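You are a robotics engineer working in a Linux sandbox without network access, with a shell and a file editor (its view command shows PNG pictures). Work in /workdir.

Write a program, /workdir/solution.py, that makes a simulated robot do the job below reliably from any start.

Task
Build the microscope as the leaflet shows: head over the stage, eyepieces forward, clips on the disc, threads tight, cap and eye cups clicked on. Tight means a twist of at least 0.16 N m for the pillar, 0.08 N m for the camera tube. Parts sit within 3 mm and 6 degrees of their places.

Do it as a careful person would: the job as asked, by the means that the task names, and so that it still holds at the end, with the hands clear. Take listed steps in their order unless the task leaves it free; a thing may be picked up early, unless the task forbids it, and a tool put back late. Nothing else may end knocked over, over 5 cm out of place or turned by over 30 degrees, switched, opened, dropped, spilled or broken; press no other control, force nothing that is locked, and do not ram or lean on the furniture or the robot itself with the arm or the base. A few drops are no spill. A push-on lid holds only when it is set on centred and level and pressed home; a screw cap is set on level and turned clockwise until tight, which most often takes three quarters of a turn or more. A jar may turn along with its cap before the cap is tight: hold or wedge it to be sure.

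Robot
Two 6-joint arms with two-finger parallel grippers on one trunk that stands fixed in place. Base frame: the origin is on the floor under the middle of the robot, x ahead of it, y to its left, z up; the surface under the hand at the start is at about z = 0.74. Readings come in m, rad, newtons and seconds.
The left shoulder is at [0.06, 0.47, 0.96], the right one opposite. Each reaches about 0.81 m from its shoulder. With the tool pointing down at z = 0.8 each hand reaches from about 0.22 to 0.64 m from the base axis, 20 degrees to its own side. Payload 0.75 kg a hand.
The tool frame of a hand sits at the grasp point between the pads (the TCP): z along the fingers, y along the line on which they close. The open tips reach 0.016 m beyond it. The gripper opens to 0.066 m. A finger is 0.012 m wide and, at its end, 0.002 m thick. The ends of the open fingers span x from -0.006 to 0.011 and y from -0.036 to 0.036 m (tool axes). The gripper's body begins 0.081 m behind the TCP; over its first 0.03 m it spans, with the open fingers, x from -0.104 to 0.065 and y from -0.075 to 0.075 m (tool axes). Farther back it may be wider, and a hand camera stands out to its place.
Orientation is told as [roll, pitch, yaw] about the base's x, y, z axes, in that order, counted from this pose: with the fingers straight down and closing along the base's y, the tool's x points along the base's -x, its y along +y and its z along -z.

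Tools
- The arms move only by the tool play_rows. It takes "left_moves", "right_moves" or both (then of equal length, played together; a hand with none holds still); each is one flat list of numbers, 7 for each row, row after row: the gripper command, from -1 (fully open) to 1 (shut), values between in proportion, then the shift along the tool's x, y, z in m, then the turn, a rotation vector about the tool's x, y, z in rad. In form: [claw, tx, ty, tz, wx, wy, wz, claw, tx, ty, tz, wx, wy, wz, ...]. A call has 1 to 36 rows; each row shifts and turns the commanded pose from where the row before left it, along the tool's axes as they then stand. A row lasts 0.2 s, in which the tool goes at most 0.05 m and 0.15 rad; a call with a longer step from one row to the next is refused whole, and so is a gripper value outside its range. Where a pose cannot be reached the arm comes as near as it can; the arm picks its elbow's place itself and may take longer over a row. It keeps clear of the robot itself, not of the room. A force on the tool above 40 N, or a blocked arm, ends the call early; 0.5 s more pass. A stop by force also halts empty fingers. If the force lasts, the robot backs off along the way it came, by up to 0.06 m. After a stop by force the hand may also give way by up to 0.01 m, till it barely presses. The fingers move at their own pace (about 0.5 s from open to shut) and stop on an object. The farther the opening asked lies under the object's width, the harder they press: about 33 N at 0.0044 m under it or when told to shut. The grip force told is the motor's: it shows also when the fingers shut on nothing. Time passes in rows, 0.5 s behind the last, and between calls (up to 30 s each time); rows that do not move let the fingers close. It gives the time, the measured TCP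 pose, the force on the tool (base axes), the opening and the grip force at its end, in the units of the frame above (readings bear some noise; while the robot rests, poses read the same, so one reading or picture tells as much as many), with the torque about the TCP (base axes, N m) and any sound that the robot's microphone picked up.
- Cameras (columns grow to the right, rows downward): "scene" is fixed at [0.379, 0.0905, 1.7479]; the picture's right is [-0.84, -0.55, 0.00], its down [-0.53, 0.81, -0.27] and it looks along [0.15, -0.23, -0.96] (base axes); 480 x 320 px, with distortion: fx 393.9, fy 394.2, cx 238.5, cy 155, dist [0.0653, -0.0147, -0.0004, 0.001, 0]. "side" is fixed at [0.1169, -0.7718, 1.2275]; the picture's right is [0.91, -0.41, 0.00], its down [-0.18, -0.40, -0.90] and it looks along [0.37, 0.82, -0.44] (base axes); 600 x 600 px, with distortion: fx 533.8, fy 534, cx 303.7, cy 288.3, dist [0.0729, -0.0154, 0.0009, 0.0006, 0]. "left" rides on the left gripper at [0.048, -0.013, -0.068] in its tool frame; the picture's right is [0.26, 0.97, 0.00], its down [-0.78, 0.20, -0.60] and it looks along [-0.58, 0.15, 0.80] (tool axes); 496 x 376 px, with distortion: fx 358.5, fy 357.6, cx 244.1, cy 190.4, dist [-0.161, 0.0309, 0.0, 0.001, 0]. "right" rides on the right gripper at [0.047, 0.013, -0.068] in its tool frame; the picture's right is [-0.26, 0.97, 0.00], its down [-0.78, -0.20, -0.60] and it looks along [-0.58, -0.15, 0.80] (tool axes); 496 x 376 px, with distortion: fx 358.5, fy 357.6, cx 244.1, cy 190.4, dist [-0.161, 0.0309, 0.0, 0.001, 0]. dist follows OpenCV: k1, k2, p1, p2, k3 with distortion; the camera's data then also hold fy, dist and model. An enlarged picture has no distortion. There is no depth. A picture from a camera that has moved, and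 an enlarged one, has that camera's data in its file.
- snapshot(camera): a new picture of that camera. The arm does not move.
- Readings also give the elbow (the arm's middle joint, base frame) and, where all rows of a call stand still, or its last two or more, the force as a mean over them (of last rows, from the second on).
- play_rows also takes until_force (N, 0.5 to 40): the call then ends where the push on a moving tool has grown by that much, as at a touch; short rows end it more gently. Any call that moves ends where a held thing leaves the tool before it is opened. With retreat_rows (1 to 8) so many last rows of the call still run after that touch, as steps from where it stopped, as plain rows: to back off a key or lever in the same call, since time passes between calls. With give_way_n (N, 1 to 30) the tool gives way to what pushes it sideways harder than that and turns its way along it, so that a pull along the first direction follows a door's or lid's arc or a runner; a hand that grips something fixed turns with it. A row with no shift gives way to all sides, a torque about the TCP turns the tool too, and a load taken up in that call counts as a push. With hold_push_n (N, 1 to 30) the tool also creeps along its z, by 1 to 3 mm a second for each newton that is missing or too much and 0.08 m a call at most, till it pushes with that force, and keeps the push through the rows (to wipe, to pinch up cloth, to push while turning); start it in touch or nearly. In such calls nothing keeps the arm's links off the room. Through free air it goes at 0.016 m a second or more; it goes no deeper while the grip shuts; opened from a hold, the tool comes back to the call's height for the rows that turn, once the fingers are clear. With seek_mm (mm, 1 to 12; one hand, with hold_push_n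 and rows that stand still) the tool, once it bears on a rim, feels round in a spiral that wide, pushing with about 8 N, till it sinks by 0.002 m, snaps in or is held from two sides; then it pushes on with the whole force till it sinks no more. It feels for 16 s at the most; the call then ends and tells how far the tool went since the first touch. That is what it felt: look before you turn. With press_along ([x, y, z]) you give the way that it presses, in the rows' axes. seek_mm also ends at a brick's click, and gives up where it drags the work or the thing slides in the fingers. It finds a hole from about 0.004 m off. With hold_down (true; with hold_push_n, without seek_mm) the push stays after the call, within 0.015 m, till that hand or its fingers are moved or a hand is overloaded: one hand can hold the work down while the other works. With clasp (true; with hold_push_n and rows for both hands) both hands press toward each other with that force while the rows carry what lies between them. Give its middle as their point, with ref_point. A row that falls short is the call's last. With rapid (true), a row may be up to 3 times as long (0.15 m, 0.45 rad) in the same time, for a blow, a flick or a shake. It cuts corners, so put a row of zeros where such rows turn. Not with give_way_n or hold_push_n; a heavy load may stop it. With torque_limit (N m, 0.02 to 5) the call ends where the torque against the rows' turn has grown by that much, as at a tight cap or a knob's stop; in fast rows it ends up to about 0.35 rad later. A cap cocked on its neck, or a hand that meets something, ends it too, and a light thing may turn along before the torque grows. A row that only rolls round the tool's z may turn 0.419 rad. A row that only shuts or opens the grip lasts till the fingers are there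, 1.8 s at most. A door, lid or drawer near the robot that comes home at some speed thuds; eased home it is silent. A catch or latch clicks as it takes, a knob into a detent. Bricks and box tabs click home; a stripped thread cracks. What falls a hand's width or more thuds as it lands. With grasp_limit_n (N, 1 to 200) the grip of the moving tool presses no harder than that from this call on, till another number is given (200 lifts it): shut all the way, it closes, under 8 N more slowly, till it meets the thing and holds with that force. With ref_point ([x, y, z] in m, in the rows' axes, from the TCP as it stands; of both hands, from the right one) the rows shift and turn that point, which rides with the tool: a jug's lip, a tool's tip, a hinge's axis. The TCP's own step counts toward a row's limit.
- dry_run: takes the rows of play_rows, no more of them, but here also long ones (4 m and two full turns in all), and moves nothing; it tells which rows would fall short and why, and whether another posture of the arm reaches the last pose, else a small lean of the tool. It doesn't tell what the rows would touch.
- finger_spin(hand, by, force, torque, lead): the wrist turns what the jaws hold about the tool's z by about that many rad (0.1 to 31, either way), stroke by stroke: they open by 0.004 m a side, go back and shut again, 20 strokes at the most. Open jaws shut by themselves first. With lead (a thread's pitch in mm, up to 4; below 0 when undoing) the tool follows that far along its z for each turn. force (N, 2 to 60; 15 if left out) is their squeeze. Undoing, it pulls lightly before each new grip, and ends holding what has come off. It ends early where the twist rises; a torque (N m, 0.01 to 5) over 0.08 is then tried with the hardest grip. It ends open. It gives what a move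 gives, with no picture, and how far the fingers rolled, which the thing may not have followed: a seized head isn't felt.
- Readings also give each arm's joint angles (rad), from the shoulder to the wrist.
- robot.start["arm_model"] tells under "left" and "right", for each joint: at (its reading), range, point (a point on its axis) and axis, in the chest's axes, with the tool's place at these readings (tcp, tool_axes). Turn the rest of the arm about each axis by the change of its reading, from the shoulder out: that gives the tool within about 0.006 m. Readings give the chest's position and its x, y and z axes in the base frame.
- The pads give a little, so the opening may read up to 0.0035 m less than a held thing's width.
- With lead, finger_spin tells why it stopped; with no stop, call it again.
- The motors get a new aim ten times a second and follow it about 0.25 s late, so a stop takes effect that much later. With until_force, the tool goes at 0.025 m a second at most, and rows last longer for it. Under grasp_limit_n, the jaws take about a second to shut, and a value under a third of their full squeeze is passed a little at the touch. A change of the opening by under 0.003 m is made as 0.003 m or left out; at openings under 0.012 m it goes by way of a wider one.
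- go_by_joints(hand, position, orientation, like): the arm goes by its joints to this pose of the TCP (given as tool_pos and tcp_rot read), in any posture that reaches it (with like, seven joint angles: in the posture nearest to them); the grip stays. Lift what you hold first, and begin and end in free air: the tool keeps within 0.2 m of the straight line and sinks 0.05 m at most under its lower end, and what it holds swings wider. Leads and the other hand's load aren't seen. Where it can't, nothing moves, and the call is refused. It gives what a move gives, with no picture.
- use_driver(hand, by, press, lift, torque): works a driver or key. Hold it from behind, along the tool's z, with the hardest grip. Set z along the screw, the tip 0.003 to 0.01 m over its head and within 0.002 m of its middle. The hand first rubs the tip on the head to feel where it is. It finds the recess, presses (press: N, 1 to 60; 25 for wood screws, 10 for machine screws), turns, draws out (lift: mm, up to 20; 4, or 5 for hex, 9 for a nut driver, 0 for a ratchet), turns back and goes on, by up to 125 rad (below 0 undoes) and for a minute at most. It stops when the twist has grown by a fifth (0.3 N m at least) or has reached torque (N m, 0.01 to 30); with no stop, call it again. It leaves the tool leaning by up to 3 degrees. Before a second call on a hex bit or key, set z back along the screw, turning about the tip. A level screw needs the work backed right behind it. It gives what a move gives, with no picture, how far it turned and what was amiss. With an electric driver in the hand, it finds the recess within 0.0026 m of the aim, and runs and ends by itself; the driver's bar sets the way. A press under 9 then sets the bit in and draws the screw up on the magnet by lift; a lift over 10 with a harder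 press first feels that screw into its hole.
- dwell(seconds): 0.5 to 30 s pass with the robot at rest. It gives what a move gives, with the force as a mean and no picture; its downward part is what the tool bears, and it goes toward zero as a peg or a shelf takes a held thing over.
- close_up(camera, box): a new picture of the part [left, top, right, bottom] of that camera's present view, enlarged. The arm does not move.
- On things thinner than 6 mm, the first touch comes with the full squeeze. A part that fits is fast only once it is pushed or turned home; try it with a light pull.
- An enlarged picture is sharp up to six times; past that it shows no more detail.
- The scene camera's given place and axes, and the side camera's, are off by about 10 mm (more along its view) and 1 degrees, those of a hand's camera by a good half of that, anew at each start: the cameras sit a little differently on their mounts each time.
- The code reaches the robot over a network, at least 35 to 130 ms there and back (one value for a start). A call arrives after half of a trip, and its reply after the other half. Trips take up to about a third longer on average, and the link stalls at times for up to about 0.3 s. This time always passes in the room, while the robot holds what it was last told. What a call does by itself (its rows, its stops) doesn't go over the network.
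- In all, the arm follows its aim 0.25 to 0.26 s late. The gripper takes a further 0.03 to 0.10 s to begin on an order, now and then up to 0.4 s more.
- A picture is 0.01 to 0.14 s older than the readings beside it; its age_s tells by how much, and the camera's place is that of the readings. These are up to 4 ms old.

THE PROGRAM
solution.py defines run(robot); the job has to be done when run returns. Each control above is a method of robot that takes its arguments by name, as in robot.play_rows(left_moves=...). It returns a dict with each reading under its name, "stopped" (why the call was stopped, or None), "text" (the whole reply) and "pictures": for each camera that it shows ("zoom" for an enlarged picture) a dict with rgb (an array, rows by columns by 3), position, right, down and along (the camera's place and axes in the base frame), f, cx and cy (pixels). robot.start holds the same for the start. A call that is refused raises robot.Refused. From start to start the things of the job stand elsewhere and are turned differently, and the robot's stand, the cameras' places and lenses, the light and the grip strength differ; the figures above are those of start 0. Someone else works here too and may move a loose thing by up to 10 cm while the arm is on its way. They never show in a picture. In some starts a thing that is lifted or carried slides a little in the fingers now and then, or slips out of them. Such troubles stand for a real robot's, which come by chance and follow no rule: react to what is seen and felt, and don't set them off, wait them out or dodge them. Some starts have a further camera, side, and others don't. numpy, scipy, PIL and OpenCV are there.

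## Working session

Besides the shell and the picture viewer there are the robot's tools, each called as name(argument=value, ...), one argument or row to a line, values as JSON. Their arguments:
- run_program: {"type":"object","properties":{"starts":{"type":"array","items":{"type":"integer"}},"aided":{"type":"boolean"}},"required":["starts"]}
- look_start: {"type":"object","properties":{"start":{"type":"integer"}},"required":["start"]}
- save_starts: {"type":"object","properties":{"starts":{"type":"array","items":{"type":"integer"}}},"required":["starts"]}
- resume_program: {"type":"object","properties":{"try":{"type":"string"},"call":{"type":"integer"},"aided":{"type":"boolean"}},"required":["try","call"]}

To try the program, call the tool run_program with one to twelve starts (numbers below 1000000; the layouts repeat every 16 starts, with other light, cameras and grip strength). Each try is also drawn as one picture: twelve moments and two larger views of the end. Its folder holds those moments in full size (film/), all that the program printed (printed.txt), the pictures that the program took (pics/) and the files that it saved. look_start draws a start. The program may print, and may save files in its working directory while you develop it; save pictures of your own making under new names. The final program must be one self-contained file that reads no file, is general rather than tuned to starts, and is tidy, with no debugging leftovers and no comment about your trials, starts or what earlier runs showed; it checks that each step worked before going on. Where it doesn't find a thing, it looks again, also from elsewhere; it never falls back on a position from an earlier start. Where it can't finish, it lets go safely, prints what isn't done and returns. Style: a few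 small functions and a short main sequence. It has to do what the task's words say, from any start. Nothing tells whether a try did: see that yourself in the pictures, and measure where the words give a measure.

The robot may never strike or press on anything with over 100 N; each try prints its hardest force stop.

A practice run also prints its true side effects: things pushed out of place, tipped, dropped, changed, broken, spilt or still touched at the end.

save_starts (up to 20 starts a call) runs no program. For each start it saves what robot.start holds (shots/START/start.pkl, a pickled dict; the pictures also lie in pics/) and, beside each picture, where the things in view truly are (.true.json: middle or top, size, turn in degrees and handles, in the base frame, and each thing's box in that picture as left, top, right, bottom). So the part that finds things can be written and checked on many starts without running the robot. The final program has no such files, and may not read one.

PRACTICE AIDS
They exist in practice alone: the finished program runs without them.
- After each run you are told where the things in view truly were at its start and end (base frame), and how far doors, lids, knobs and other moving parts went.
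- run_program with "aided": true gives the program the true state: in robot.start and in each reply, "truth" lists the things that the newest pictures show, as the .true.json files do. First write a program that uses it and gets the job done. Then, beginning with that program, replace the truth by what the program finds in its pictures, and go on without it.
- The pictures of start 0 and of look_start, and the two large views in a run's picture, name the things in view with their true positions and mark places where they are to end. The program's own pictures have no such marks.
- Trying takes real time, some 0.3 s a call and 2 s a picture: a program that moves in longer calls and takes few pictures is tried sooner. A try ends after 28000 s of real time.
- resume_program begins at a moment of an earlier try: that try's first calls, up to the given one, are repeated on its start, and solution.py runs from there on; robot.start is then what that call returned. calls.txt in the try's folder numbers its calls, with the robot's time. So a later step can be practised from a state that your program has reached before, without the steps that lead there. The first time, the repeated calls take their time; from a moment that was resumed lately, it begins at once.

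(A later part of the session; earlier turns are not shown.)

```bash
cd /workdir && cat src/i_build.py
```

```text
# ---------------------------------------------------------------- the steps of the leaflet

THREAD_ANGLE, STROKE_SLACK = 5.8 * np.pi, 0.12


class Step:
    """A part's seat on its target (mm), how deep it goes in, by how much it may seem to stay short, and the push that it may take."""

    def __init__(self, name, kind, target, seat, depth, short, force, swings=False, clicks=False, thread=0):
        self.name, self.kind, self.target, self.seat = name, kind, target, in_metres(seat)
        self.depth, self.short, self.thread = depth / 1000, short / 1000, thread / 1000
        self.force, self.swings, self.clicks = force, swings, clicks
        self.spread = [0.003, 0.003, 0.002] + ([0.004, 0.004, 0.01] if target.kind in ("base", "pillar") else [0.02, 0.02, 0.03])
        self.thing, self.way, self.entry, self.done, self.twists, self.turned = None, None, None, False, [], 0.0

    def place(self):
        return self.target.T @ self.seat


def leaflet(room):
    """The steps in their order; the focus arm is left swung toward the hand that has to bring the heavy head."""
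    base, pillar, arm, head, tube = map(room.one, ("base", "pillar", "arm", "head", "tube"))
    yield Step("stage disc", "disc", base, at(-28, 0, 22), 1, 4.5, 0)
    for name, side in (("left", 1), ("right", -1)):
        yield Step(name + " stage clip", "clip", base, at(-28, 56 * side, 23, (0, 0, -90 * side)), 8, 3, 5)
    yield Step("pillar", "pillar", base, at(72, 0, 27), 12, 2.5, 5, thread=5)
    yield Step("stop collar", "collar", pillar, at(z=85), 86, 5, 6)
    toward_hand = -20 * np.sign(room.nearest_first(base)[0].shoulder[1])
    yield Step("focus arm", "arm", pillar, at(z=99, turn=(0, 0, toward_hand)), 72, 4, 11, swings=True)
    yield Step("pillar cap", "cap", pillar, at(z=171), 7, 4.3, 5, clicks=True)
    yield Step("head", "head", arm, at(-100, 0, -28), 46, 4, 10, swings=True)
    yield Step("camera tube", "tube", head, at(15.3, 0, 91.1), 8.5, 1, 4, thread=3)
    yield Step("camera", "camera", tube, at(z=26), 18, 3, 8)
    for name, side in (("left", 1), ("right", -1)):
        yield Step(name + " eyepiece", "eyepiece", head, ocular(side) @ at(z=-19), 19, 3, 8)
    for name, eyepiece in zip(("left", "right"), [thing for thing in head.riders if thing.kind == "eyepiece"]):
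        yield Step(name + " eye cup", "cup", eyepiece, at(z=35), 8, 4.3, 5, clicks=True)


def find_target(room, arm, step, view):
    if locate(room, arm, step.target, view, step.spread, 0.008) < 0.3:
        raise Trouble(f"the {step.target.kind} is not where it was")


def fetch(room, step):
    """Takes a part for this step, by way of a spot on the table where need be; gives the arm and the seat as it is to be entered."""
    thing, seat = step.thing, step.place()
    poses = [seat @ yawed((0, 0, 0), a) for a in np.radians(range(-48, 49, 8))] if step.swings else spins(seat, thing.kind in ROUND)
    goal = Station(room, thing, poses, (step.depth + 0.028) * seat[:3, 2], [step.target], swing=seat if step.kind == "arm" else None)
    for _ in range(6):
        if thing.lost:
            find_all(room, thing)
        if thing.kind == "head":
            drag_near(room, thing)
        way, station = plan(room, thing, goal)
        room.park(room.other(way.arm))
        if station is goal and (heavy(thing) or thing.tries > 1):
            find_target(room, way.arm, step, go_and_look(room, way.arm, step.target))
        pick(room, way, thing)
        if station is goal:
            spin = inv(seat) @ goal.rate(way)[1]
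            way.arm.hold = way.arm.hold @ (np.eye(4) if step.swings else inv(spin))
            return way.arm, step.seat @ (spin if step.swings else np.eye(4))
        set_down(room, way.arm, station.rate(way)[1])
    raise Trouble(f"no hand can bring the {thing.kind} to its place")


def steeper(direction):
    """A slanted push is made more upright, lest it turn the head."""
    return (direction - UP) / np.linalg.norm(direction - UP)


def enter(room, arm, step):
    """Brings the held part in line with its seat, by sight, and lowers it till it is held up."""
    target, seat, top = step.target, step.entry, step.depth
    goal = lambda rise: target.T @ seat @ frame(rise * UP) @ inv(arm.hold)
    sight = None if step.kind == "head" else best_sight(room, arm, goal(top + 0.01), target, put(top * UP, target.T @ seat))
    if sight is None and not heavy(step.thing) and step.thing.tries < 2:
        raise Trouble(f"the {target.kind} cannot be seen past the {step.kind}")
    if sight is not None:
        room.travel(arm, sight, 0.02)
        view = arm.look()
        check_hold(room, arm, view)
        find_target(room, arm, step, view)
    axis = (target.T @ seat)[:3, 2]
    height = lambda: (arm.pose() - goal(0))[:3, 3] @ axis
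    come_down(room, arm, goal(top), -axis, 0.015)
    for tries in range(5):
        arm.feed(goal(top), arm.hold[:3, 3], 0.007)
        if step.kind == "cup":
            arm.shut(40)
        view = arm.look()
        if not check_hold(room, arm, view):
            raise arm.loss() if arm.gap < 0.003 else Trouble(f"the {step.kind} does not hang right in the hand")
        locate(room, arm, target, view, np.minimum(step.spread, [0.001] * 3 + [0.003] * 2 + [0.005]), 0.002)
        miss, heard = arm.feed(goal(top), arm.hold[:3, 3]), arm.sounds
        if np.linalg.norm(np.cross(miss, axis)) < 0.0012 + 0.0002 * tries:
            left = height() - step.thread
            if step.force:
                arm.drive(-axis, left + 0.001 + step.thread - 0.002 * step.clicks, step.force, goal(0), left - step.short)
            if arm.sounds > heard or height() - step.thread < step.short:
                if step.clicks and arm.sounds == heard:
                    arm.drive(steeper(-axis), height() + 0.004, 26)
                step.done = arm.sounds > heard
                return
            arm.line(shifted(arm.pose(), (top - height()) * axis), pace=0.005)
        arm.run_up(goal(top), -axis, 0.015)
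    raise Trouble(f"the {step.kind} does not go in")


def swing(arm, final):
    """Turns the held part about its seat."""
    T = arm.pose() @ arm.hold
    turn = twist(np.eye(4), inv(T) @ final) * [1, 1, 0, 1, 1, 1]
    arm.line(*[moved(T, turn * share) @ inv(arm.hold) for share in np.linspace(0, 1, 8)[1:]])


def offset(room, arm, step):
    """Looks at the part on its target, if need be from elsewhere; gives its shift and turn from the seat."""
    thing, (_, _, left, _, _, turn) = step.thing, twist(np.eye(4), inv(step.place()) @ step.thing.T)
    for elsewhere in (False, True):
        view = go_and_look(room, arm, thing) if elsewhere else arm.look()
        locate(room, arm, step.target, view, np.minimum(step.spread, 0.002 + 0.01 * (np.arange(6) > 2)), 0.004)
        thing.T, *guesses = [step.place() @ yawed(rise * UP, turn) for rise in (np.clip(left, 0, step.depth), *np.linspace(0, step.depth, 4))]
        if locate(room, arm, thing, view, [0.0015, 0.0015, 0.003, 0.03, 0.03, 0.1], 0.004, guesses) > 0.35:
            return twist(np.eye(4), inv(step.place()) @ thing.T)
    thing.lost = not thing.fitted
    raise Trouble(f"the {step.kind} is not on its seat")


def press(room, step):
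    """Pushes a part home with the shut fingertips."""
    thing, options = step.thing, []
    top, gap = thing.mesh.v[:, 2].max() * UP, 0.026 if thing.kind == "cup" else 0.002
    tilts = np.radians((0, 5) if thing.kind == "cup" else range(0, 60, 10))
    for arm, tilt, heading, roll in itertools.product(room.arms, tilts, ANY_WAY, (0, np.pi)):
        touch = tool(top, heading, tilt, roll) @ frame([-0.005 * np.cos(roll) * (tilt > 0.1), 0, -0.016])
        postures = [arm.joints(thing.T @ frame(rise * UP) @ touch) for rise in (-0.008, 0.03)]
        if max(map(strain, postures)) < 5:
            options.append((max(map(strain, postures)) + (tilt + 0.63 * np.cos(roll)) ** 2 + tilt ** 2, arm, touch, postures))
    for _, arm, touch, postures in sorted(options, key=lambda option: option[0]):
        if min(room.clearance(arm, q, gap, room.but(thing, step.target)) for q in postures) > 0.006:
            break
    else:
        raise Trouble(f"no hand can press the {thing.kind}")
    room.park(room.other(arm))
    arm.open(gap)
    room.travel(arm, postures[1], 0.02)
    locate(room, arm, thing, arm.look(), [0.003] * 3 + [0.01, 0.01, 1e-4], 0.008)
    axis, heard = thing.T[:3, 2], arm.sounds
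    arm.run_up(thing.T @ touch, -axis, 0.012)
    arm.feed(thing.T @ touch, 0.016 * UP, 0.001)
    arm.drive(steeper(-axis), 0.025, 30)
    arm.line(shifted(arm.pose(), 0.03 * axis), pace=0.008)
    arm.open()
    arm.line(arm.pose() @ frame(-0.02 * UP))
    if arm.sounds == heard and offset(room, arm, step)[2] > 0.0015:
        raise Trouble(f"the {thing.kind} does not click")


def stroke(room, thing, arms):
    """The hand, the grasp and the clockwise run of headings with which an upright part is best turned."""
    grip, options = TWISTS[thing.kind], []
    for arm, point, tilt, roll in itertools.product(arms, grip.points, grip.tilts, (0, np.pi)):
        grasp, run = tool(point, 0, tilt, roll) @ frame(-0.008 * UP), []
        for a in np.arctan2(*(thing.T[:3, 3] - arm.shoulder)[1::-1]) + np.radians(range(120, -121, -8)):
            postures = [arm.joints(yawed(thing.T[:3, 3], a) @ grasp @ frame(-back * UP)) for back in (0, 0.06)]
            if max(map(strain, postures)) > 4 or min(room.clearance(arm, q, grip.opening, spared=[thing, thing.parent], alone=len(arms) > 1)
                                                     for q in postures) < 0.004:
                run = []
                continue
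            run = (run[-8:] if run and abs(postures[0] - run[-1][1]).max() < 0.45 else []) + [(a, postures[0])]
            options.append((len(run) + 2 * tilt - 0.5 * max(strain(q) for _, q in run), arm, grasp, [a for a, _ in run]))
    if not options or len(max(options, key=lambda option: option[0])[3]) < 4:
        raise Trouble(f"no hand can turn the {thing.kind}")
    return max(options, key=lambda option: option[0])[1:]


def reach_round(room, arm, thing, grasp, heading):
    """Puts the open fingers round a fitted part; what the part stands on is the better guide where the camera can see it."""
    marks = [thing] if thing.kind == "head" or thing.kind == "pillar" and grasp[2, 0] < 0 else [thing.parent, thing]
    spread = [0.004, 0.004, 0.002] + ([0.004, 0.004, 0.02] if thing.kind == "pillar" else [0.02, 0.02, 0.06])
    reach_for(room, arm, thing, inv(thing.T) @ yawed(thing.T[:3, 3], heading) @ grasp, TWISTS[thing.kind], marks, spread)


def screw(room, step, arms):
    """Turns a part down the whole of its thread, stroke by stroke, till the twist has risen and the fingers slip on it."""
    thing, grip = step.thing, TWISTS[step.kind]
    arm, grasp, run = stroke(room, thing, arms)
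    hand, middle = lambda a: yawed(thing.T[:3, 3], a) @ grasp, len(run) // 2
    if len(arms) > 1:
        room.park(room.other(arm))
    reach_round(room, arm, thing, grasp, run[middle])
    twists, tight, most = step.twists, False, step.turned + 1.6 * THREAD_ANGLE
    while not tight and step.turned < most:
        arm.line(*map(hand, run[middle::-1]), pace=0.03)
        close_on(arm, thing, grip)
        arm.line(*map(hand, run[1:]), pace=0.03)
        twists.append((arm.torque + np.cross((arm.pose() - thing.T)[:3, 3], arm.force))[2])
        step.turned += run[0] - run[-1] - STROKE_SLACK
        tight = step.turned > THREAD_ANGLE and min(twists[-2:]) > np.percentile(twists, 30) + 0.09
        arm.open(grip.opening)
        arm.line(*map(hand, run[:middle - 1:-1]), pace=0.03)
        locate(room, arm, step.target, arm.look(), np.minimum(step.spread, 0.003) * [1, 1, 0.3, 1, 1, 15], 0.006)
    let_go(arm)
    thing.T = step.place()
    if not tight:
        raise Trouble(f"the {step.kind} did not get tight")
    return arm


def screw_on_head(room, step):
    """Screws with the nearer hand while the other one keeps the head from turning along."""
    head = step.target
    turner, holder = room.nearest_first(head)
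    room.park(turner)
    _, grasp, run = stroke(room, head, [holder])
    reach_round(room, holder, head, grasp, np.median(run))
    close_on(holder, head, TWISTS["head"])
    room.park(screw(room, step, [turner]))
    let_go(holder)
    return holder


def turn_head(room, arm, swivel, turn):
    """Swivels the head round the pillar by one angle and, as far as one stroke goes, turns it about its own axis by another."""
    head, pivot, across = room.one("head"), room.one("pillar").T[:3, 3], room.one("base").T[:3, 1]
    _, grasp, run = stroke(room, head, [arm])
    turn = np.clip(turn, run[-1] - run[0], run[0] - run[-1])
    reach_round(room, arm, head, grasp, np.median(run) - turn / 2)
    close_on(arm, head, TWISTS["head"])
    hold = inv(arm.pose()) @ shifted(head.T, arm.pose()[:3, 1] * ((arm.pose() - head.T)[:3, 3] @ arm.pose()[:3, 1]))
    path = [frame(pivot + rot(share * swivel * UP) @ (head.T[:3, 3] - pivot), rot(share * turn * UP) @ head.T[:3, :3]) @ inv(hold)
            for share in (0.25, 0.5, 0.75, 1)]
    arm.line(*path, pace=0.005)
    aim = path[-1]
    for _ in range(5):
        lag = (path[-1] - arm.pose())[:3, 3] @ across
        if abs(lag) < 0.0004:
            break
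        aim = shifted(aim, 0.8 * lag * across)
        arm.line(aim)
    head.move_to(arm.pose() @ hold)
    let_go(arm)


def straighten(room, slack):
    """Turns the head and the focus arm till the head stands over the stage with its eyepieces forward."""
    base, bracket, head = map(room.one, ("base", "arm", "head"))
    arm = room.nearest_first(head)[0]
    for tries in range(7):
        view = go_and_look(room, arm, head, base)
        for thing, spread in ((base, [0.004, 0.004, 0.002, 0.004, 0.004, 0.02]), (head, [0.003, 0.006, 0.002, 0.02, 0.02, 0.1])):
            if locate(room, arm, thing, view, spread) < 0.4:
                raise Trouble(f"the {thing.kind} is not where it was")
        _, aside, *_, turn = twist(np.eye(4), inv(base.T) @ head.T)
        swivel = np.arcsin(np.clip(aside / 0.1, -1, 1))
        bracket.T = frame(bracket.T[:3, 3], base.T[:3, :3] @ rot(-swivel * UP))
        if abs(aside) < slack * (0.0008 + 0.0002 * tries) and abs(turn) < slack * (0.018 + 0.004 * tries):
            return
        turn_head(room, arm, swivel, -turn)
    raise Trouble("the head does not stay over the stage")
```

```bash
cd /workdir && cat src/g_survey.py src/e_room.py
```

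```text
# ---------------------------------------------------------------- finding the things with the scene camera

AREA = np.array([[0.14, -0.38], [0.8, 0.42]])
FLAT = [0.02, 0.02, 1e-4, 1e-4, 1e-4, 0.1]
STANDING = [0.02, 0.02, 0.0015, 0.004, 0.004, 0.2]
LOOSE, CLOSE = [0.008] * 3 + [0.15] * 3, [0.001] * 3 + [0.02] * 3
SHADES = {"disc": 1.45, "tube": 1.0, "collar": 0.45, "cap": 0.43, "cup": 0.24}


def overview(room):
    """A plan view of the work place at 1 mm a pixel, joined from enlarged parts of the scene camera's picture."""
    whole = View(room.robot.start["pictures"]["scene"])
    x, y, z = whole.T[:3, 3]
    size = np.rint(1000 * (AREA[1] - AREA[0])[::-1]).astype(int)
    plan_view = View({"position": [x, y, z], "right": [0, -1, 0], "down": [-1, 0, 0], "along": -UP, "f": 1000 * (z - TABLE),
                      "cx": 1000 * (AREA[1, 1] - y), "cy": 1000 * (AREA[1, 0] - x), "rgb": np.zeros((*size[::-1], 3), np.uint8)})
    grid = np.array([(a, b, TABLE) for a in np.linspace(*AREA[:, 0], 12) for b in np.linspace(*AREA[:, 1], 12)])
    wanted = np.clip(whole.pixels(put(grid, inv(whole.T))), 0, whole.size)
    tile = whole.size * whole.f / plan_view.f * 1.1
    low, high = np.maximum(wanted.min(0) - 3, 0), np.minimum(wanted.max(0) + 3, whole.size)
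    rays = lambda view: view.T[:3, :3] @ [[1, 0, -view.centre[0]], [0, 1, -view.centre[1]], [0, 0, view.f]]
    for corner in itertools.product(*map(np.linspace, low, high - tile, np.ceil((high - low) / (tile - 5)).astype(int))):
        if ((wanted > corner) & (wanted < corner + tile)).all(1).any():
            part = View(room.robot.close_up(camera="scene", box=[int(a) for a in (*corner, *corner + tile)])["pictures"]["zoom"])
            cv2.warpPerspective(part.rgb, np.linalg.solve(rays(plan_view), rays(part)), size, plan_view.rgb, borderMode=cv2.BORDER_TRANSPARENT)
    plan_view.T[2, 3] += room.scene_error
    return plan_view


def blank(view, thing):
    """Takes a thing that has been found out of the further search."""
    for rings, _ in thing.mesh.placed(inv(view.T) @ thing.T):
        hull = cv2.convexHull(view.pixels(rings.reshape(-1, 3)).astype(np.int32))
        cv2.fillConvexPoly(view.slopes, hull, (0, 0))
        cv2.polylines(view.slopes, [hull], True, (0, 0), 5)


def doubt(view, kind, mesh, T):
    """What speaks against a fit: its share outside the picture, and a brightness beside the table's that is not this kind's."""
    uv = view.pixels(put(mesh.tree.data, T)).astype(int)
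    inside = np.clip(uv, 0, view.size - 1)
    shade = (np.median(view.rgb[inside[:, 1], inside[:, 0]]) + 1) / np.median(view.rgb[200:600, 200:700])
    return 0.4 * ((uv != inside).any(1).mean() + abs(np.log(shade / SHADES.get(kind, shade))))


def hunt(view, mesh, starts, spread, count, others=()):
    """The best fits, with their qualities, of a shape that is slid level from these poses."""
    peaks = [slide(view, mesh, inv(view.T) @ T, 42, others, np.array([1, 1, 0])) for T in starts]
    return [search(view, mesh, [T], spread, others, 0.006) for T, _ in sorted(peaks, key=lambda peak: -peak[1])[:count]]


def tiles(view, mesh):
    """The places on the table near which the plan view has edges left."""
    edges = np.argwhere(np.linalg.norm(view.slopes, axis=2) > 0.55)[:, ::-1]
    grid = np.array(list(itertools.product(np.arange(0.2, 0.78, 0.08), np.arange(-0.31, 0.34, 0.08), [TABLE])))
    return [p for p, uv in zip(grid, view.pixels(put(grid, inv(view.T)))) if (abs(edges - uv).max(1) < 42 + 400 * mesh.radius).sum() > 30]


def find(view, thing, least):
    """Searches the table for an upright thing with what it holds; tells whether it was found with this quality."""
    mesh = Mesh(*thing.mesh.solids, *(solid for rider in thing.riders if not rider.fitted for solid in rider.mesh.placed(inv(thing.T) @ rider.T)))
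    for headings in [[0]] if thing.kind in ROUND else [range(-30, 31, 5), range(0, 360, 5)]:
        starts = [yawed(p, np.radians(a)) for p in tiles(view, mesh) for a in headings]
        fits = hunt(view, mesh, starts, unspun(thing.kind, FLAT), 12)
        T, quality = max(fits, key=lambda found: found[1] - doubt(view, thing.kind, mesh, found[0]), default=(0, 0))
        if quality > least:
            thing.move_to(view.T @ T)
            return True
    return False


def keep_news(room, view, sought):
    """Leaves in the plan view only the edges that may be the sought things': new ones that belong to no known thing."""
    if room.settled is not None:
        change = (cv2.blur(np.linalg.norm(view.slopes - room.settled, axis=2), (3, 3)) > 0.3).astype(np.uint8)
        view.slopes *= cv2.dilate(cv2.erode(change, np.ones((3, 3))), np.ones((7, 7)))[..., None]
    for thing in room.things:
        may_bear = room.settled is not None and thing.kind in ("base", "disc", "rest", "foot")
        if thing not in sought and thing.parent not in sought and not may_bear:
            blank(view, thing)


def review(room):
    """Looks over the table and searches it for each loose thing that is not seen as it was last; marks those that stay lost."""
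    view = overview(room)
    edges, match = view.slopes.copy(), lambda thing: locate(room, None, thing, view, FLAT if thing.upright else CLOSE)
    seen = {thing: match(thing) for thing in room.things if thing.parent is None and not thing.lost}
    sought = [thing for thing in seen if seen[thing] < max(0.3, thing.match - 0.1)]
    keep_news(room, view, sought + [thing for thing in room.things if thing.lost])
    for thing in sought:
        if find(view, thing, max(0.33 if thing.kind == "foot" else 0.42, seen[thing] + 0.1, thing.match - 0.2)):
            seen[thing] = match(thing)
            for part in (thing, *thing.riders):
                blank(view, part)
        else:
            thing.lost = thing.kind in GRIPS or not thing.match
    for thing in seen:
        thing.match = seen[thing] if thing in sought or not thing.match else thing.match
    if not any(thing.lost for thing in room.things):
        room.settled = edges
    return view


def survey(room):
    """Lists the things and finds them; the size of the base in the picture tells the scene camera's true height."""
    for kind in ("base", "rest", "head", "arm", "foot", "cradle", "disc", "cap", "cup", "cup", "collar", "tube"):
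        holder = Thing(kind, frame((-1, 0, TABLE)))
        room.things.append(holder)
        for part, place, heading in HOLDERS.get(kind, ()):
            room.things.append(Thing(part, holder.T @ yawed(place, heading)))
            room.things[-1].join(holder)
    base, view = room.one("base"), overview(room)
    if find(view, base, 0.42) and locate(room, None, base, view, [0.02, 0.02, 0.05, 1e-4, 1e-4, 0.1]) > 0.6:
        room.scene_error = TABLE - base.T[2, 3]
    base.T = frame((-1, 0, TABLE))
    for _ in range(3):
        for thing in room.things:
            thing.lost = False
        review(room)
        missing = [thing.kind for thing in room.things if thing.lost]
        if not missing:
            room.left_edge = max(0.18, room.one("head").T[1, 3] + 0.055)
            room.right_edge = min(thing.T[1, 3] for thing in room.things)
            return
    raise Trouble("not found: " + ", ".join(missing))


# ---------------------------------------------------------------- finding a part that may have fallen

SLIGHT = [(0, 0), (15, 0), (-15, 0), (0, 15), (0, -15)]
LEANS = {"clip": [(0, 0), (0, 13), (90, 0), (-90, 0), (0, 158), (0, 180)], "head": SLIGHT, "arm": SLIGHT,
         "pillar": [(0, 0), (0, 80), (0, 90), (0, 100)], "disc": [(0, 0), (0, 15), (0, 30)], "collar": [(0, 0), (0, 15), (0, 30), (0, 90)]}


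def resting(mesh, lean):
    """The pose in which a shape, leaning by these degrees about x and y, has its middle over the origin and rests on it."""
    R = rot(np.radians([*lean, 0]))
    return frame([*-(R @ mesh.middle)[:2], -(mesh.v @ R[2]).min()], R)


def guesses(view, thing, places, spread, others=()):
    """Poses of a part that rests near one of these places, leaning any way; the best fitting come first."""
    found = []
    for lean in LEANS.get(thing.kind, [(0, a) for a in (0, 20, 40, 60, 78, 90, 102, 135, 180)]):
        rest = resting(thing.mesh, lean)
        count = 1 if thing.kind in ROUND and lean[1] % 180 == 0 else int(np.clip(900 * thing.mesh.radius, 24, 72))
        starts = [yawed(p, 2 * np.pi * k / count) for p in places for k in range(count)]
        found += [(quality, view.T @ T @ rest) for T, quality in hunt(view, Mesh(*thing.mesh.placed(rest)), starts, spread, 3, others)]
    return [T for _, T in sorted(found, key=lambda guess: -guess[0])]


def ground(room, thing):
    """The height of what a part may be lying on."""
    points = np.concatenate([put(other.mesh.tree.data, other.T) for other in room.but(thing)]) - put(thing.mesh.middle, thing.T) * [1, 1, 0]
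    return points[(np.hypot(*points.T[:2]) < 0.012) & (points[:, 2] < TABLE + 0.06), 2].max(initial=TABLE)


def agreement(room, arm, thing, views, T):
    """Fits a part to these pictures from one pose; gives how well it agrees with them and with the other parts' places, and the pose."""
    thing.T = T
    qualities = [locate(room, arm, thing, view, spread, span) for spread, span in ((LOOSE, 0.006), (CLOSE, 0.002)) for view in views]
    points = put(thing.mesh.tree.data[::5], thing.T)
    overlap = max(np.mean(t.mesh.tree.query(put(points, inv(t.T)), distance_upper_bound=0.002)[0] < 1) for t in room.but(thing) if t.kind not in HOLDERS)
    shown, whole = (sum(len(outline(view, thing.mesh, inv(view.T) @ thing.T, room.scene(view, arm, thing)[first:])[0]) for view in views) for first in (0, -1))
    return np.mean(qualities[2:]) * (1 - overlap) * np.sqrt(shown / (whole + 1)) + 0.02 * thing.upright, thing.T


def make_out(room, thing):
    """Looks at the place of a part from two sides; gives the pose that agrees best with both pictures, and how well."""
    arm, lead, middle = room.nearest_first(thing)[0], thing.T, frame(thing.mesh.middle * [1, 1, 0.8 if thing.kind == "clip" else 1])
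    views = [go_and_look(room, arm, thing) for _ in range(2)]
    places = [(*put(thing.mesh.middle, lead)[:2], z) for z in {TABLE, ground(room, thing)}]
    starts = [T for view in views for T in guesses(view, thing, places, LOOSE, room.scene(view, arm, thing)[-1:])[:8]]
    best = max((agreement(room, arm, thing, views, T) for T in (lead, *starts)), key=lambda option: option[0])
    turned = [best[1] @ middle @ frame(R=rot(np.pi * axis)) @ inv(middle) for axis in np.eye(3) if thing.kind in ("tube", "clip")]
    return max([best] + [agreement(room, arm, thing, views, T) for T in turned], key=lambda option: option[0])


def look_for(room, plan_view, thing):
    """Finds a lost part however it lies, by going to each place where the plan view shows something like it."""
    last, leads = thing.T, [thing.T] * (thing.parent is not None)
    for T in guesses(plan_view, thing, tiles(plan_view, thing.mesh), FLAT):
        ours = room.settled is not None or T[1, 3] < room.left_edge
        if ours and len(leads) < 3 and all(np.linalg.norm(put(thing.mesh.middle, T) - put(thing.mesh.middle, U)) > 0.03 for U in leads):
            leads.append(T)
    for thing.T in [*leads, last]:
        with contextlib.suppress(Trouble):
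            quality, T = make_out(room, thing)
            if quality > 0.44:
                if np.linalg.norm(T[:3, 3] - last[:3, 3]) > 0.005:
                    thing.join(None)
                thing.T, thing.lost, thing.match = tidied(thing, T, last), False, 0.0
                return
    thing.T, room.settled = last, None


def tidied(thing, T, last):
    """A pose that is nearly upright is made so; a round part keeps its last spin near its last place, and else has its y axis level."""
    if thing.kind in ROUND:
        toward = last[:3, 0] if T[:3, 2] @ last[:3, 2] > 0.99 else UP
        T = T @ yawed((0, 0, 0), np.arctan2(toward @ T[:3, 1], toward @ T[:3, 0]))
    if T[2, 2] > 0.995:
        T = yawed((*T[:2, 3], TABLE if T[2, 3] < TABLE + 0.002 else T[2, 3]), np.arctan2(T[1, 0], T[0, 0]))
    return T


def find_all(room, needed):
    """Makes sure where the loose things are."""
    plan_view = review(room)
    for thing in room.things:
        if thing.lost:
            look_for(room, plan_view, thing)
    if needed.lost:
        raise Trouble(f"the {needed.kind} was not found")


# ---------------------------------------------------------------- things, free space and ways through it

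TABLE = 0.74
ROUND = set(SHAPES) - {"base", "rest", "head", "arm", "clip"}
HOLDERS = {"rest": [("eyepiece", (0, y, 0.004), 0) for y in (-0.019, -0.079)] + [("clip", (0, y, 0.008), np.pi) for y in (0.04, 0.086)],
           "foot": [("pillar", (0, 0, 0.008), 0)], "cradle": [("camera", (0, 0, 0.002), 0)]}


class Thing:
    """A part or holder and its pose; it rides on the holder that it stands in or on the part that it has been fitted to."""

    def __init__(self, kind, T):
        self.kind, self.T, self.mesh, self.parent, self.riders = kind, T, SHAPES[kind], None, []
        self.match, self.lost, self.tries = 0.0, False, 0

    @property
    def upright(self):
        return self.T[2, 2] > 0.995

    @property
    def fitted(self):
        return self.parent is not None and self.parent.kind not in HOLDERS

    def move_to(self, T):
        for rider in self.riders:
            rider.move_to(T @ inv(self.T) @ rider.T)
        self.T = T

    def join(self, parent):
        if self.parent is not None:
            self.parent.riders.remove(self)
        if parent is not None:
            parent.riders.append(self)
        self.parent = parent


def heavy(thing):
    return thing is not None and MASS.get(thing.kind, 0) > 0.2


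def solid_points(spacing, *sections):
    """Points on a solid that is given by sections (x0, x1, y0, y1, z at x0, z at x1)."""
    return Mesh(loft([[(x1, y0, z1), (x1, y1, z1), (x0, y1, z0), (x0, y0, z0)] for x0, x1, y0, y1, z0, z1 in sections], BLACK)).cloud(spacing)


FINGER = np.r_[solid_points(0.005, (-23, 15, 5, 23, -34, -34), (-5, 5, 0, 2, 16, 16)),
               solid_points(0.012, (-30, 23, 6, 28, -78, -78), (-30, 23, 6, 28, -52, -52), (-23, 15, 5, 23, -34, -34))]
FINGER = FINGER[np.argsort(-FINGER[:, 2])]
TIPS = 2 * int((FINGER[:, 2] > -0.004).sum())
PALM = np.r_[solid_points(0.014, (-36, 29, -75, 75, -118, -118), (-30, 23, -75, 75, -78, -78)),
             solid_points(0.012, (38, 61, -24, 24, -90, -80), (38, 52, -24, 24, -76, -66)),
             solid_points(0.014, (-115, -76, -26, 26, -129, -145), (-101, -40, -26, 26, -94, -118))]


def hand_points(arm, q, gap):
    """Points on the hand and forearm, each with a radius; the fingertips come first."""
    T, (_, _, at_joint) = arm.pose(q), forward(arm.shoulder, q + arm.errors[:6])
    finger = FINGER + [0, gap / 2, 0]
    near = put(np.r_[np.stack([finger, finger * [1, -1, 1]], 1).reshape(-1, 3), PALM], T)
    links = np.r_[np.linspace(put(-0.125 * UP, T), at_joint[4], 4), np.linspace(at_joint[4], at_joint[2], 9)]
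    return np.r_[near, links], np.repeat([0, 0.01, 0.045], [2 * len(FINGER), len(PALM), len(links)])


def step_aside(arm, q, rng):
    """A posture near this one: swung about the wrist, drawn back and raised, or changed at random."""
    overloaded, near = arm.overload(q, arm.held) > SPARE, None
    if rng.random() < 0.25 + 0.6 * overloaded:
        raised = q - np.eye(6)[2] * overloaded * rng.random() * max(0, q[2] - 0.22)
        R = rot([*rng.uniform(-0.15, 0.15, 2), 0]) @ rot(rng.uniform(-1.3, 1.3) * UP) @ forward(arm.shoulder, q)[0][:3, :3]
        near = inverse(arm.shoulder, frame(forward(arm.shoulder, raised)[2][4] + HAND * R[:, 2], R), q)
    elif rng.random() < 0.5:
        back, rise = rng.uniform(0, 0.12, 2) * rng.integers(2, size=2) + 0.01
        near = arm.joints(shifted(arm.pose(q) @ frame(-back * UP), rise * UP))
    if near is not None and (near > LOW + [0, 0, 0.08, 0, 0.12, 0]).all() and (near < HIGH).all() and abs(near - q).max() < 1.6:
        return near
    step = rng.uniform(0.05, 0.5) * rng.normal([0, -0.6, 0, 0, 0, 0], [0.5, 0.5, 0.8, 0.7, 0.7, 0.7])
    return np.clip(q + step * [1, not overloaded, 1, 1, 1, 1], LOW + [0, 0, 0.25, 0, 0.15, 0], HIGH)


def route(arm, goal, passable):
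    """The shortest chain of passable legs that is found as two trees of postures grow from the ends, or None."""
    rng, outward, inward, tried = np.random.default_rng(int(arm.reply["clock"])), [[arm.q]], [[goal]], set()
    length = lambda chain: np.linalg.norm(np.diff(chain, axis=0) * [2, 2, 1.3, 0.6, 0.6, 0.3], axis=1).sum()
    for growth in (0, 12, 12, 16, 24, 32, 48, 64):
        for _ in range(growth):
            ahead, behind = (tree[int(len(tree) * rng.random() ** 2)] for tree in (outward, inward))
            a, b = step_aside(arm, ahead[-1], rng), step_aside(arm, behind[0], rng)
            outward += [ahead + [a]] * passable(ahead[-1], a)
            inward += [[b] + behind] * passable(b, behind[0])
        pairs = set(itertools.product(range(len(outward)), range(len(inward)))) - tried
        for i, j in sorted(pairs, key=lambda pair: length(outward[pair[0]] + inward[pair[1]]))[:100]:
            tried.add((i, j))
            if passable(outward[i][-1], inward[j][0]):
                return outward[i][1:] + inward[j]


class Room:
    """The things on the table and the two arms."""

    def __init__(self, robot):
        self.robot, self.things = robot, []
        self.right_edge, self.left_edge, self.scene_error, self.settled = -0.26, 0.18, 0.0, None
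        self.arms = [Arm(robot, name) for name in ("right", "left")]

    def all(self, kind):
        return [thing for thing in self.things if thing.kind == kind]

    def one(self, kind):
        return self.all(kind)[0]

    def but(self, *things):
        return [thing for thing in self.things if thing not in things]

    def other(self, arm):
        return self.arms[arm is self.arms[0]]

    def nearest_first(self, thing):
        return sorted(self.arms, key=lambda arm: np.linalg.norm(thing.T[:3, 3] - arm.shoulder))

    def space(self, points, radii, things, spared=()):
        """The least distance of these balls from the furniture and the things; fingertips may come near the spared ones."""
        x, y, z = (points - [np.mean([arm.errors[9] for arm in self.arms]), 0, 0]).T
        furniture = np.minimum.reduce([z - TABLE + 0.006 * (np.arange(len(z)) < TIPS) * bool(spared),
                                       np.maximum(x - 0.19, z - 0.84),
                                       np.maximum((0.765 - x) * 0.88 + (z - TABLE) * 0.47, z - 1.03),
                                       np.maximum.reduce([self.left_edge - y, 0.42 - x, z - TABLE - 0.025])])
        least = min(0.06, (furniture - radii).min())
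        centres = np.reshape([put(thing.mesh.middle, thing.T) for thing in things], (-1, 3))
        for thing, distance in zip(things, (cdist(centres, points) - radii).min(1)):
            if distance - thing.mesh.radius > least:
                continue
            first, room_for = (TIPS, np.maximum(radii[TIPS:] - 0.007, 0)) if thing in spared else (0, radii)
            local, tree = put(points[first:], inv(thing.T)), thing.mesh.tree
            near = np.linalg.norm(np.maximum(0, np.maximum(tree.mins - local, local - tree.maxes)), axis=1) - room_for < least
            if near.any():
                least = min(least, (tree.query(local[near])[0] - room_for[near]).min())
        return least

    def clearance(self, arm, q, gap=None, things=None, spared=(), load=None, alone=True):
        """The free space round the arm at these joint readings, and round the load (points in the tool frame)."""
        points, radii = hand_points(arm, q, arm.gap if gap is None else gap)
        if load is not None:
            points, radii = np.r_[points, put(load, arm.pose(q))], np.r_[radii, np.zeros(len(load))]
        least = self.space(points, radii, things or self.but(arm.held), spared)
        other = self.other(arm)
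        if not alone and np.linalg.norm(other.reading[:3, 3] - points[0]) < 0.5:
            theirs, their_radii = hand_points(other, other.q, other.gap)
            distance, k = cKDTree(theirs).query(points)
            least = min(least, (distance - radii - their_radii[k]).min() - 0.01)
        return least

    def travel(self, arm, goal, margin=0.03):
        """Takes the arm and its load to these joint readings, round whatever stands between."""
        load = None if arm.held is None else put(arm.held.mesh.coarse, arm.hold)
        room_at = lambda q: self.clearance(arm, q, load=load, alone=False)
        lean = lambda q: np.arccos(min(1, (arm.pose(q) @ arm.hold)[2, 2])) if heavy(arm.held) else 0
        ends = [(arm.pose(q)[:3, 3], room_at(q)) for q in (arm.q, goal)]

        def free(q):
            tip, least = arm.pose(q)[:3, 3], margin / ease
            return lean(q) < 0.35 * ease + max(lean(arm.q), lean(goal)) \
                and room_at(q) >= min(least, *(space + 5 * least * np.linalg.norm(tip - end) - 0.002 for end, space in ends))

        def passable(a, b):
            path = np.linspace(a, b, 2 + int(abs((b - a) * [2, 2, 1.3, 1, 1, 0.6]).max() / 0.05))[1:]
            return bool(b[1] > a[1] - 0.001 or all(arm.overload(q, arm.held) < SPARE + 0.05 * (ease - 1) for q in path)) \
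                and all(free(q) for first in (3, 1, 2, 0) for q in path[first::4])

        for ease in (1, 1.5, 2.3, 3.5):
            if stops := route(arm, goal, passable):
                return arm.sweep(*stops)
        raise Trouble(f"no free way for the {arm.name} arm")

    def home(self, arm):
        side = np.sign(arm.shoulder[1])
        return inverse(arm.shoulder, tool([0.24, 0.7 * side, 1.06], 0.8 * side, 0.1))

    def park(self, arm):
        if abs(arm.q - self.home(arm)).max() > 0.1:
            self.travel(arm, self.home(arm))
            arm.jump(self.home(arm))

    def scene(self, view, arm=None, but=None):
        """Everything that may hide something else from this camera, in its frame."""
        world = inv(view.T)
        meshes = [(t.mesh, world @ t.T) for t in self.but(but, arm and arm.held)]
        if arm is not None:
            meshes.append((fingers(arm.gap), inv(arm.mount)))
            if arm.held not in (None, but):
                meshes.append((arm.held.mesh, inv(arm.mount) @ arm.hold))
        return meshes


def strain(q):
    """How awkward a posture is: nearly stretched, with the wrist nearly straight or wound up."""
    if q is None or q[2] < 0.36 or q[4] < 0.24 or (q > HIGH - 0.05).any() or (q < LOW + 0.05).any():
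        return np.inf
    return (0.6 / q[2]) ** 2 + (0.3 / q[4]) ** 2 + 0.1 * q[3] ** 2 + 0.04 * q[5] ** 2


def sights(room, arm, point, near, far, margin):
    """Easy and free postures from which the hand's camera looks at a point."""
    rng, outward = np.random.default_rng(int(arm.reply["clock"])), np.arctan2(*(point - arm.shoulder)[1::-1])
    for _ in range(2000):
        camera = tool(point, outward + rng.uniform(-1.2, 1.2), rng.uniform(0.3, 1.05), rng.uniform(-1.3, 1.3) + np.pi / 2)
        q = arm.joints(camera @ frame(-rng.uniform(near, far) * UP) @ inv(arm.mount))
        if strain(q) < 2.5 and room.clearance(arm, q) > margin:
            yield q
```

```bash
cd /workdir && cat src/d_arm.py && timeout 500 python dev/sv.py 051_start40 053_start55
```

```text
# ---------------------------------------------------------------- one arm

STIFFNESS = np.array([200.0, 200.0, 500.0, 90.0, 140.0, 30.0])
LEARNING = np.array([0.15, 0.4, 0.25, 0.0, 0.1, 0.0])
OPEN = 0.066
MASS = {"pillar": 0.25, "arm": 0.35, "head": 0.55, "camera": 0.06, "eyepiece": 0.04}
LIFTABLE, SPARE = 12.0, 0.45


class Trouble(Exception):
    """A step did not come out as it should."""


class Arm:
    """Moves the true tool: it allows for the errors of the readings and for the friction in the joints."""

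    def __init__(self, robot, name):
        self.robot, self.name, start = robot, name, robot.start
        self.shoulder = np.add(start["chest position"], start["arm_model"][name]["point"][1])
        self.mirror = np.array([-1, 1, 1, -1, 1, -1]) if name == "left" else np.ones(6)
        self.errors = np.zeros(18)
        self.way = np.ones(6)
        self.lag = np.zeros((2, 6))
        self.claw, self.held, self.hold, self.course, self.sounds = -1.0, None, None, None, 0
        self.note(start)
        self.aim = self.reading
        self.picture_box = [0, 0, *start["pictures"][name]["rgb"].shape[1::-1]]
        self.last_view = View(start["pictures"][name])
        self.mount = self.given_mount = inv(self.reading) @ self.last_view.T

    def note(self, reply):
        get = lambda key: np.array(reply[f"{self.name}_{key}"])
        self.reading = frame(get("tool_pos"), Rotation.from_euler("xyz", get("tcp_rot")).as_matrix() @ DOWN_AXES)
        rough = get("joint angles")[[0, 1, 3, 4, 5, 6]] * self.mirror + [0, KINK, -KINK, 0, 0, 0]
        fine = inverse(self.shoulder, self.reading, rough)
        self.q = rough if fine is None or abs(fine - rough).max() > 0.006 else (fine + rough) / 2
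        self.gap, self.force, self.torque = float(get("finger_gap")), get("ft_force"), get("torque")
        self.reply = reply
        self.sounds += "click" in reply["text"] or "snap" in reply["text"]

    def burden(self, q):
        """The moment of the held part's weight about each joint."""
        if self.held is None:
            return np.zeros(6)
        T, axes, places = forward(self.shoulder, q)
        return -9.8 * MASS.get(self.held.kind, 0.02) * cross(axes, put(self.held.mesh.middle, T @ self.hold) - places)[:, 2]

    def overload(self, q, thing):
        """By how many N m the arm and this load outweigh what the shoulder can raise; it can still hold and lower more."""
        reach = np.hypot(*(forward(self.shoulder, q)[0][:2, 3] - self.shoulder[:2]))
        return weight(self.shoulder, q)[1] + 9.8 * reach * MASS.get(thing and thing.kind, 0) - LIFTABLE

    def bias(self, q, errors):
        return errors[:6] + np.r_[0, errors[[6, 7, 8, 8]], 0] * (weight(self.shoulder, q) + self.burden(q))

    def pose(self, q=None, errors=None):
        """Where the tool truly is at these joint readings."""
        q, errors = self.q if q is None else q, self.errors if errors is None else errors
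        return moved(forward(self.shoulder + errors[9:12], q + self.bias(q, errors))[0], errors[12:])

    def joints(self, T):
        """The joint readings that put the tool at T, or None where it cannot be."""
        true = inverse(self.shoulder + self.errors[9:12], T @ inv(moved(np.eye(4), self.errors[12:])))
        if true is None:
            return None
        q = true - self.bias(true - self.errors[:6], self.errors)
        return q if (q > LOW).all() and (q < HIGH).all() else None

    def posture(self, T):
        if (q := self.joints(T)) is None:
            raise Trouble(f"a place is out of the {self.name} arm's reach")
        return q

    def trail(self, q, way):
        """How far each joint rests from its command after moving this way."""
        own, burden = weight(self.shoulder, q), self.burden(q)
        middle = np.array([0, 0.16, 0.07, 0, 0, 0]) * abs(own)
        half = [0.07, 0, 0, 0.03, 0.08, 0.03] + np.array([0, 0.125, 0.055, 0, 0, 0]) * abs(own + burden)
        return np.radians(middle - way * half) + burden / STIFFNESS + np.where(way > 0, *self.lag)

    def send(self, commands, **options):
        """Plays rows through these commanded joint angles; tells whether they all ran."""
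        rows, aim = [], self.aim
        for q in commands:
            step = twist(np.eye(4), inv(aim) @ forward(self.shoulder, q)[0])
            pieces = 1 + int(max(np.linalg.norm(step[:3]) / 0.048, np.linalg.norm(step[3:]) / 0.145))
            start = aim
            for k in range(1, pieces + 1):
                goal = moved(start, step * k / pieces)
                rows.append([self.claw, *twist(np.eye(4), inv(aim) @ goal)])
                aim = goal
        return self.play(rows, **options)

    def play(self, rows, **options):
        for k in range(0, len(rows), 36):
            self.note(self.robot.play_rows(**{self.name + "_moves": np.ravel(rows[k:k + 36]).tolist()}, **options))
            if self.reply["stopped"]:
                self.aim = self.reading
                if self.held is not None and self.held.kind != "cup" and "left the tool" in self.reply["stopped"]:
                    raise self.loss()
                return False
            if "out of reach" in self.reply["text"]:
                self.jump(self.q)
                return False
            for row in rows[k:k + 36]:
                self.aim = moved(self.aim, row[1:])
        return True

    def loss(self):
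        """Notes that the held part is gone."""
        part, self.held = self.held, None
        part.T, part.lost = frame([*(self.pose() @ self.hold)[:2, 3], TABLE]), True
        return Trouble(f"the {part.kind} slipped out of the fingers")

    def follow(self, path, learn=False, **options):
        """Goes through these joint readings, taking up the joints' slack wherever one turns back."""
        commands, last = [], self.q
        for q in path:
            way = np.where(abs(q - last) > 0.0012, np.sign(q - last), self.way)
            if way[1] != self.way[1]:
                commands.append(last - self.trail(last, way))
            self.way, last = way, q
            commands.append(q - self.trail(q, way))
        done = self.send(commands, **options)
        if done and learn:
            self.lag[(self.way < 0).astype(int), np.arange(6)] += LEARNING * np.clip(self.q - last, -0.01, 0.01)
        return done

    def sweep(self, *stops):
        """Goes from stop to stop in joint space."""
        path, last = [], self.q
        for q in stops:
            length = np.linalg.norm(self.pose(q)[:3, 3] - self.pose(last)[:3, 3])
            toil = (last - q)[1] * (max(self.overload(last, self.held), self.overload(q, self.held)) > -0.8)
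            count = 1 + int(max(abs(q - last).max() / 0.09, length / 0.035, toil / 0.012))
            path += list(np.linspace(last, q, count + 1)[1:])
            last = q
        if not self.follow(path, learn=True):
            raise Trouble(f"the {self.name} arm was stopped on its way")

    def line(self, *goals, pace=0.012, **options):
        """Goes straight from tool pose to tool pose, by at most pace per row."""
        start, path = self.pose(), [self.q]
        for goal in goals:
            step = twist(np.eye(4), inv(start) @ goal)
            count = 1 + int(max(np.linalg.norm(step[:3]), 0.2 * np.linalg.norm(step[3:])) / pace)
            for k in range(1, count + 1):
                path.append(self.posture(moved(start, step * k / count)))
                if abs(path[-1] - path[-2]).max() > 2:
                    raise Trouble(f"the {self.name} wrist is at its end")
            start = goal
        return self.follow(path[1:], **options)

    def lift(self, height):
        """Raises the tool: straight up, or by the elbow alone where the shoulder cannot."""
        _, axes, places = forward(self.shoulder, self.q)
        way = np.cross(axes[2], places[4] - places[2]) if self.overload(self.q, self.held) > SPARE else UP
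        self.line(shifted(self.pose(), height * way / way[2]), pace=0.005)

    def slant(self, goal, direction, slope=0.3):
        """Sets the course of a feed: a line to the goal, so slanted that waist, shoulder and elbow never have to turn back on it."""
        waist, shoulder, elbow = np.linalg.inv(jacobian(self.shoulder, self.posture(goal)))[:3, :3]
        steer = np.array([waist, elbow, direction])
        sideways, rates = np.linalg.inv(steer)[:, :2], steer[:2] @ direction
        way = np.where(rates > [0, 0.2], 1, -1)
        most = rates[1] - shoulder @ direction / (shoulder @ sideways[:, 1]) if rates[1] > 0.2 else np.inf
        wanted = way * np.maximum(way * rates, slope / np.linalg.norm(sideways, axis=0))
        line = direction + sideways @ (np.minimum(wanted, [np.inf, abs(most) / 2]) - rates)
        self.course = line, steer, way, abs(most)
        return line

    def run_up(self, goal, direction, distance, slope=0.3):
        """Goes down the course to the start of a feed."""
        line = self.slant(goal, direction, slope)
        return self.line(*[shifted(goal, -d * line) for d in (distance + 0.01, distance)], pace=0.006, learn=True)

    def shift(self, step):
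        return self.play([[self.claw, *(step @ self.aim[:3, :3]), 0, 0, 0]])

    def softness(self, direction):
        """How far the tool gives way for each newton."""
        return ((direction @ jacobian(self.shoulder, self.q)[:3]) ** 2 / STIFFNESS).sum()

    def feed(self, goal, point=np.zeros(3), short=0.0, pace=0.001):
        """Steers a point of the tool down the course to its goal, or short of it, till it meets something; gives what it misses by."""
        line, steer, way, most = self.course
        lost, free, miss = 0.0, self.force, put(point, goal) - put(point, self.pose())
        while miss @ steer[2] > short + pace / 2 and lost < 0.004 + 6 * self.softness(steer[2]):
            left = miss @ steer[2]
            step, aside = np.clip(left / 4, pace, 4 * pace), miss - left * line
            wanted = step * line + 0.7 * aside / max(1, np.linalg.norm(aside) / 0.0035)
            turns = np.minimum(way * np.maximum(way * (steer[:2] @ wanted), 0), [np.inf, most * step])
            if not self.shift(wanted + np.clip(np.linalg.solve(steer, [*turns, step]) - wanted, -0.0025, 0.0025)):
                break
            miss = put(point, goal) - put(point, self.pose())
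            gain = left - miss @ steer[2]
            lost = lost + step - gain if gain < 0.3 * step else 0.0
            if (free - self.force) @ steer[2] > 10:
                break
        if lost > 0.002 and not self.reply["stopped"]:
            self.shift(-lost * line)
        return miss

    def drive(self, direction, depth, force, goal=None, enough=0.0):
        """Pushes ahead till it is that deep, clicks or bears this force, and shakes if that is not deep enough; gives how far it got."""
        start, heard = self.pose(), self.sounds
        offset, across = self.q - inverse(self.shoulder, self.aim, self.q), np.cross(direction, [0, 1, 0])
        got, push, step, stalls = 0.0, 0.0, 0.0015, 0
        while got < depth and stalls < 2 + 6 * (got < enough) and self.sounds == heard:
            guide = start if goal is None or got < 0.008 else shifted(goal, direction * ((start - goal)[:3, 3] @ direction))
            shake = min(0.002, 0.0005 * stalls) * (stalls > 1) * rot(2.4 * stalls * direction) @ across
            q = self.joints(shifted(guide, (got + step) * direction + shake))
            if q is None:
                break
            J = jacobian(self.shoulder, q)
            rates = np.linalg.solve(J, np.r_[direction + shake / 0.001, 0, 0, 0])
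            edge, other = self.trail(q, np.sign(rates)), self.trail(q, -np.sign(rates))
            offset = np.where((abs(offset - edge) > 0.4 * abs(other - edge)) & (abs(rates) > 0.25), edge, offset)
            if not self.send([q - offset + J[:3].T @ direction * push / STIFFNESS]):
                break
            gain = (self.pose() - start)[:3, 3] @ direction - got
            got += max(gain, 0)
            if gain < 0.4 * step:
                push, step, stalls = min(force, 1.3 * push + 1.5), 0.0015, stalls + (push >= force)
            else:
                push, stalls = max(0, push - gain / self.softness(direction)), 0
                step = np.clip(min(got, depth - got) / 4, 0.0015, 0.008)
        self.send([self.q - offset])
        self.way = np.where(offset > self.trail(self.q, np.zeros(6)), -1, 1)
        return got

    def jump(self, q):
        """Goes by the joints through free air, which also makes the commanded pose known."""
        T = forward(self.shoulder, q)[0]
        like = np.insert((q - [0, KINK, -KINK, 0, 0, 0]) * self.mirror, 2, 0)
        angles = Rotation.from_matrix(T[:3, :3] @ DOWN_AXES).as_euler("xyz")
        with contextlib.suppress(self.robot.Refused):
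            self.note(self.robot.go_by_joints(hand=self.name, position=T[:3, 3].tolist(), orientation=angles.tolist(), like=like.tolist()))
            self.aim = T

    def open(self, gap=OPEN):
        self.claw = float(np.clip(1 - gap / 0.033, -1, 1))
        self.play([[self.claw, 0, 0, 0, 0, 0, 0]] * 2)

    def shut(self, force):
        self.claw = 1.0
        self.play([[1, 0, 0, 0, 0, 0, 0]] * 6, grasp_limit_n=force)

    def look(self):
        """A picture from the hand, with the camera's true pose."""
        reply = self.robot.close_up(camera=self.name, box=self.picture_box)
        view = View(reply["pictures"]["zoom"])
        self.q = self.q + np.linalg.solve(jacobian(self.shoulder, self.q), twist(self.reading, view.T @ inv(self.given_mount)))
        self.reading, view.T = view.T @ inv(self.given_mount), self.pose() @ self.mount
        self.last_view = view
        return view
start40 dz 12 39s  cap88 cup76 cup77 col66 | bas 0.0/0 eye 0.9 eye 0.6 cli 0.6/-0 cli 0.4/-0 hea 0.4/0 arm 1.2/-0 pil 2.0 cam 0.5 dis 1.8 cap 2.1 cup 2.8 cup 1.9 col 2.3 tub 2.6
start55 dz -4 41s  cap94 cup76 cup70 col63 | bas 0.0/-0 eye 1.7 eye 1.8 cli 2.7/0 cli 2.7/0 hea 1.9/0 arm 0.7/0 pil 1.4 cam 2.0 dis 0.4 cap 2.0 cup 1.0 cup 2.6 col 1.6 tub 0.6
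```

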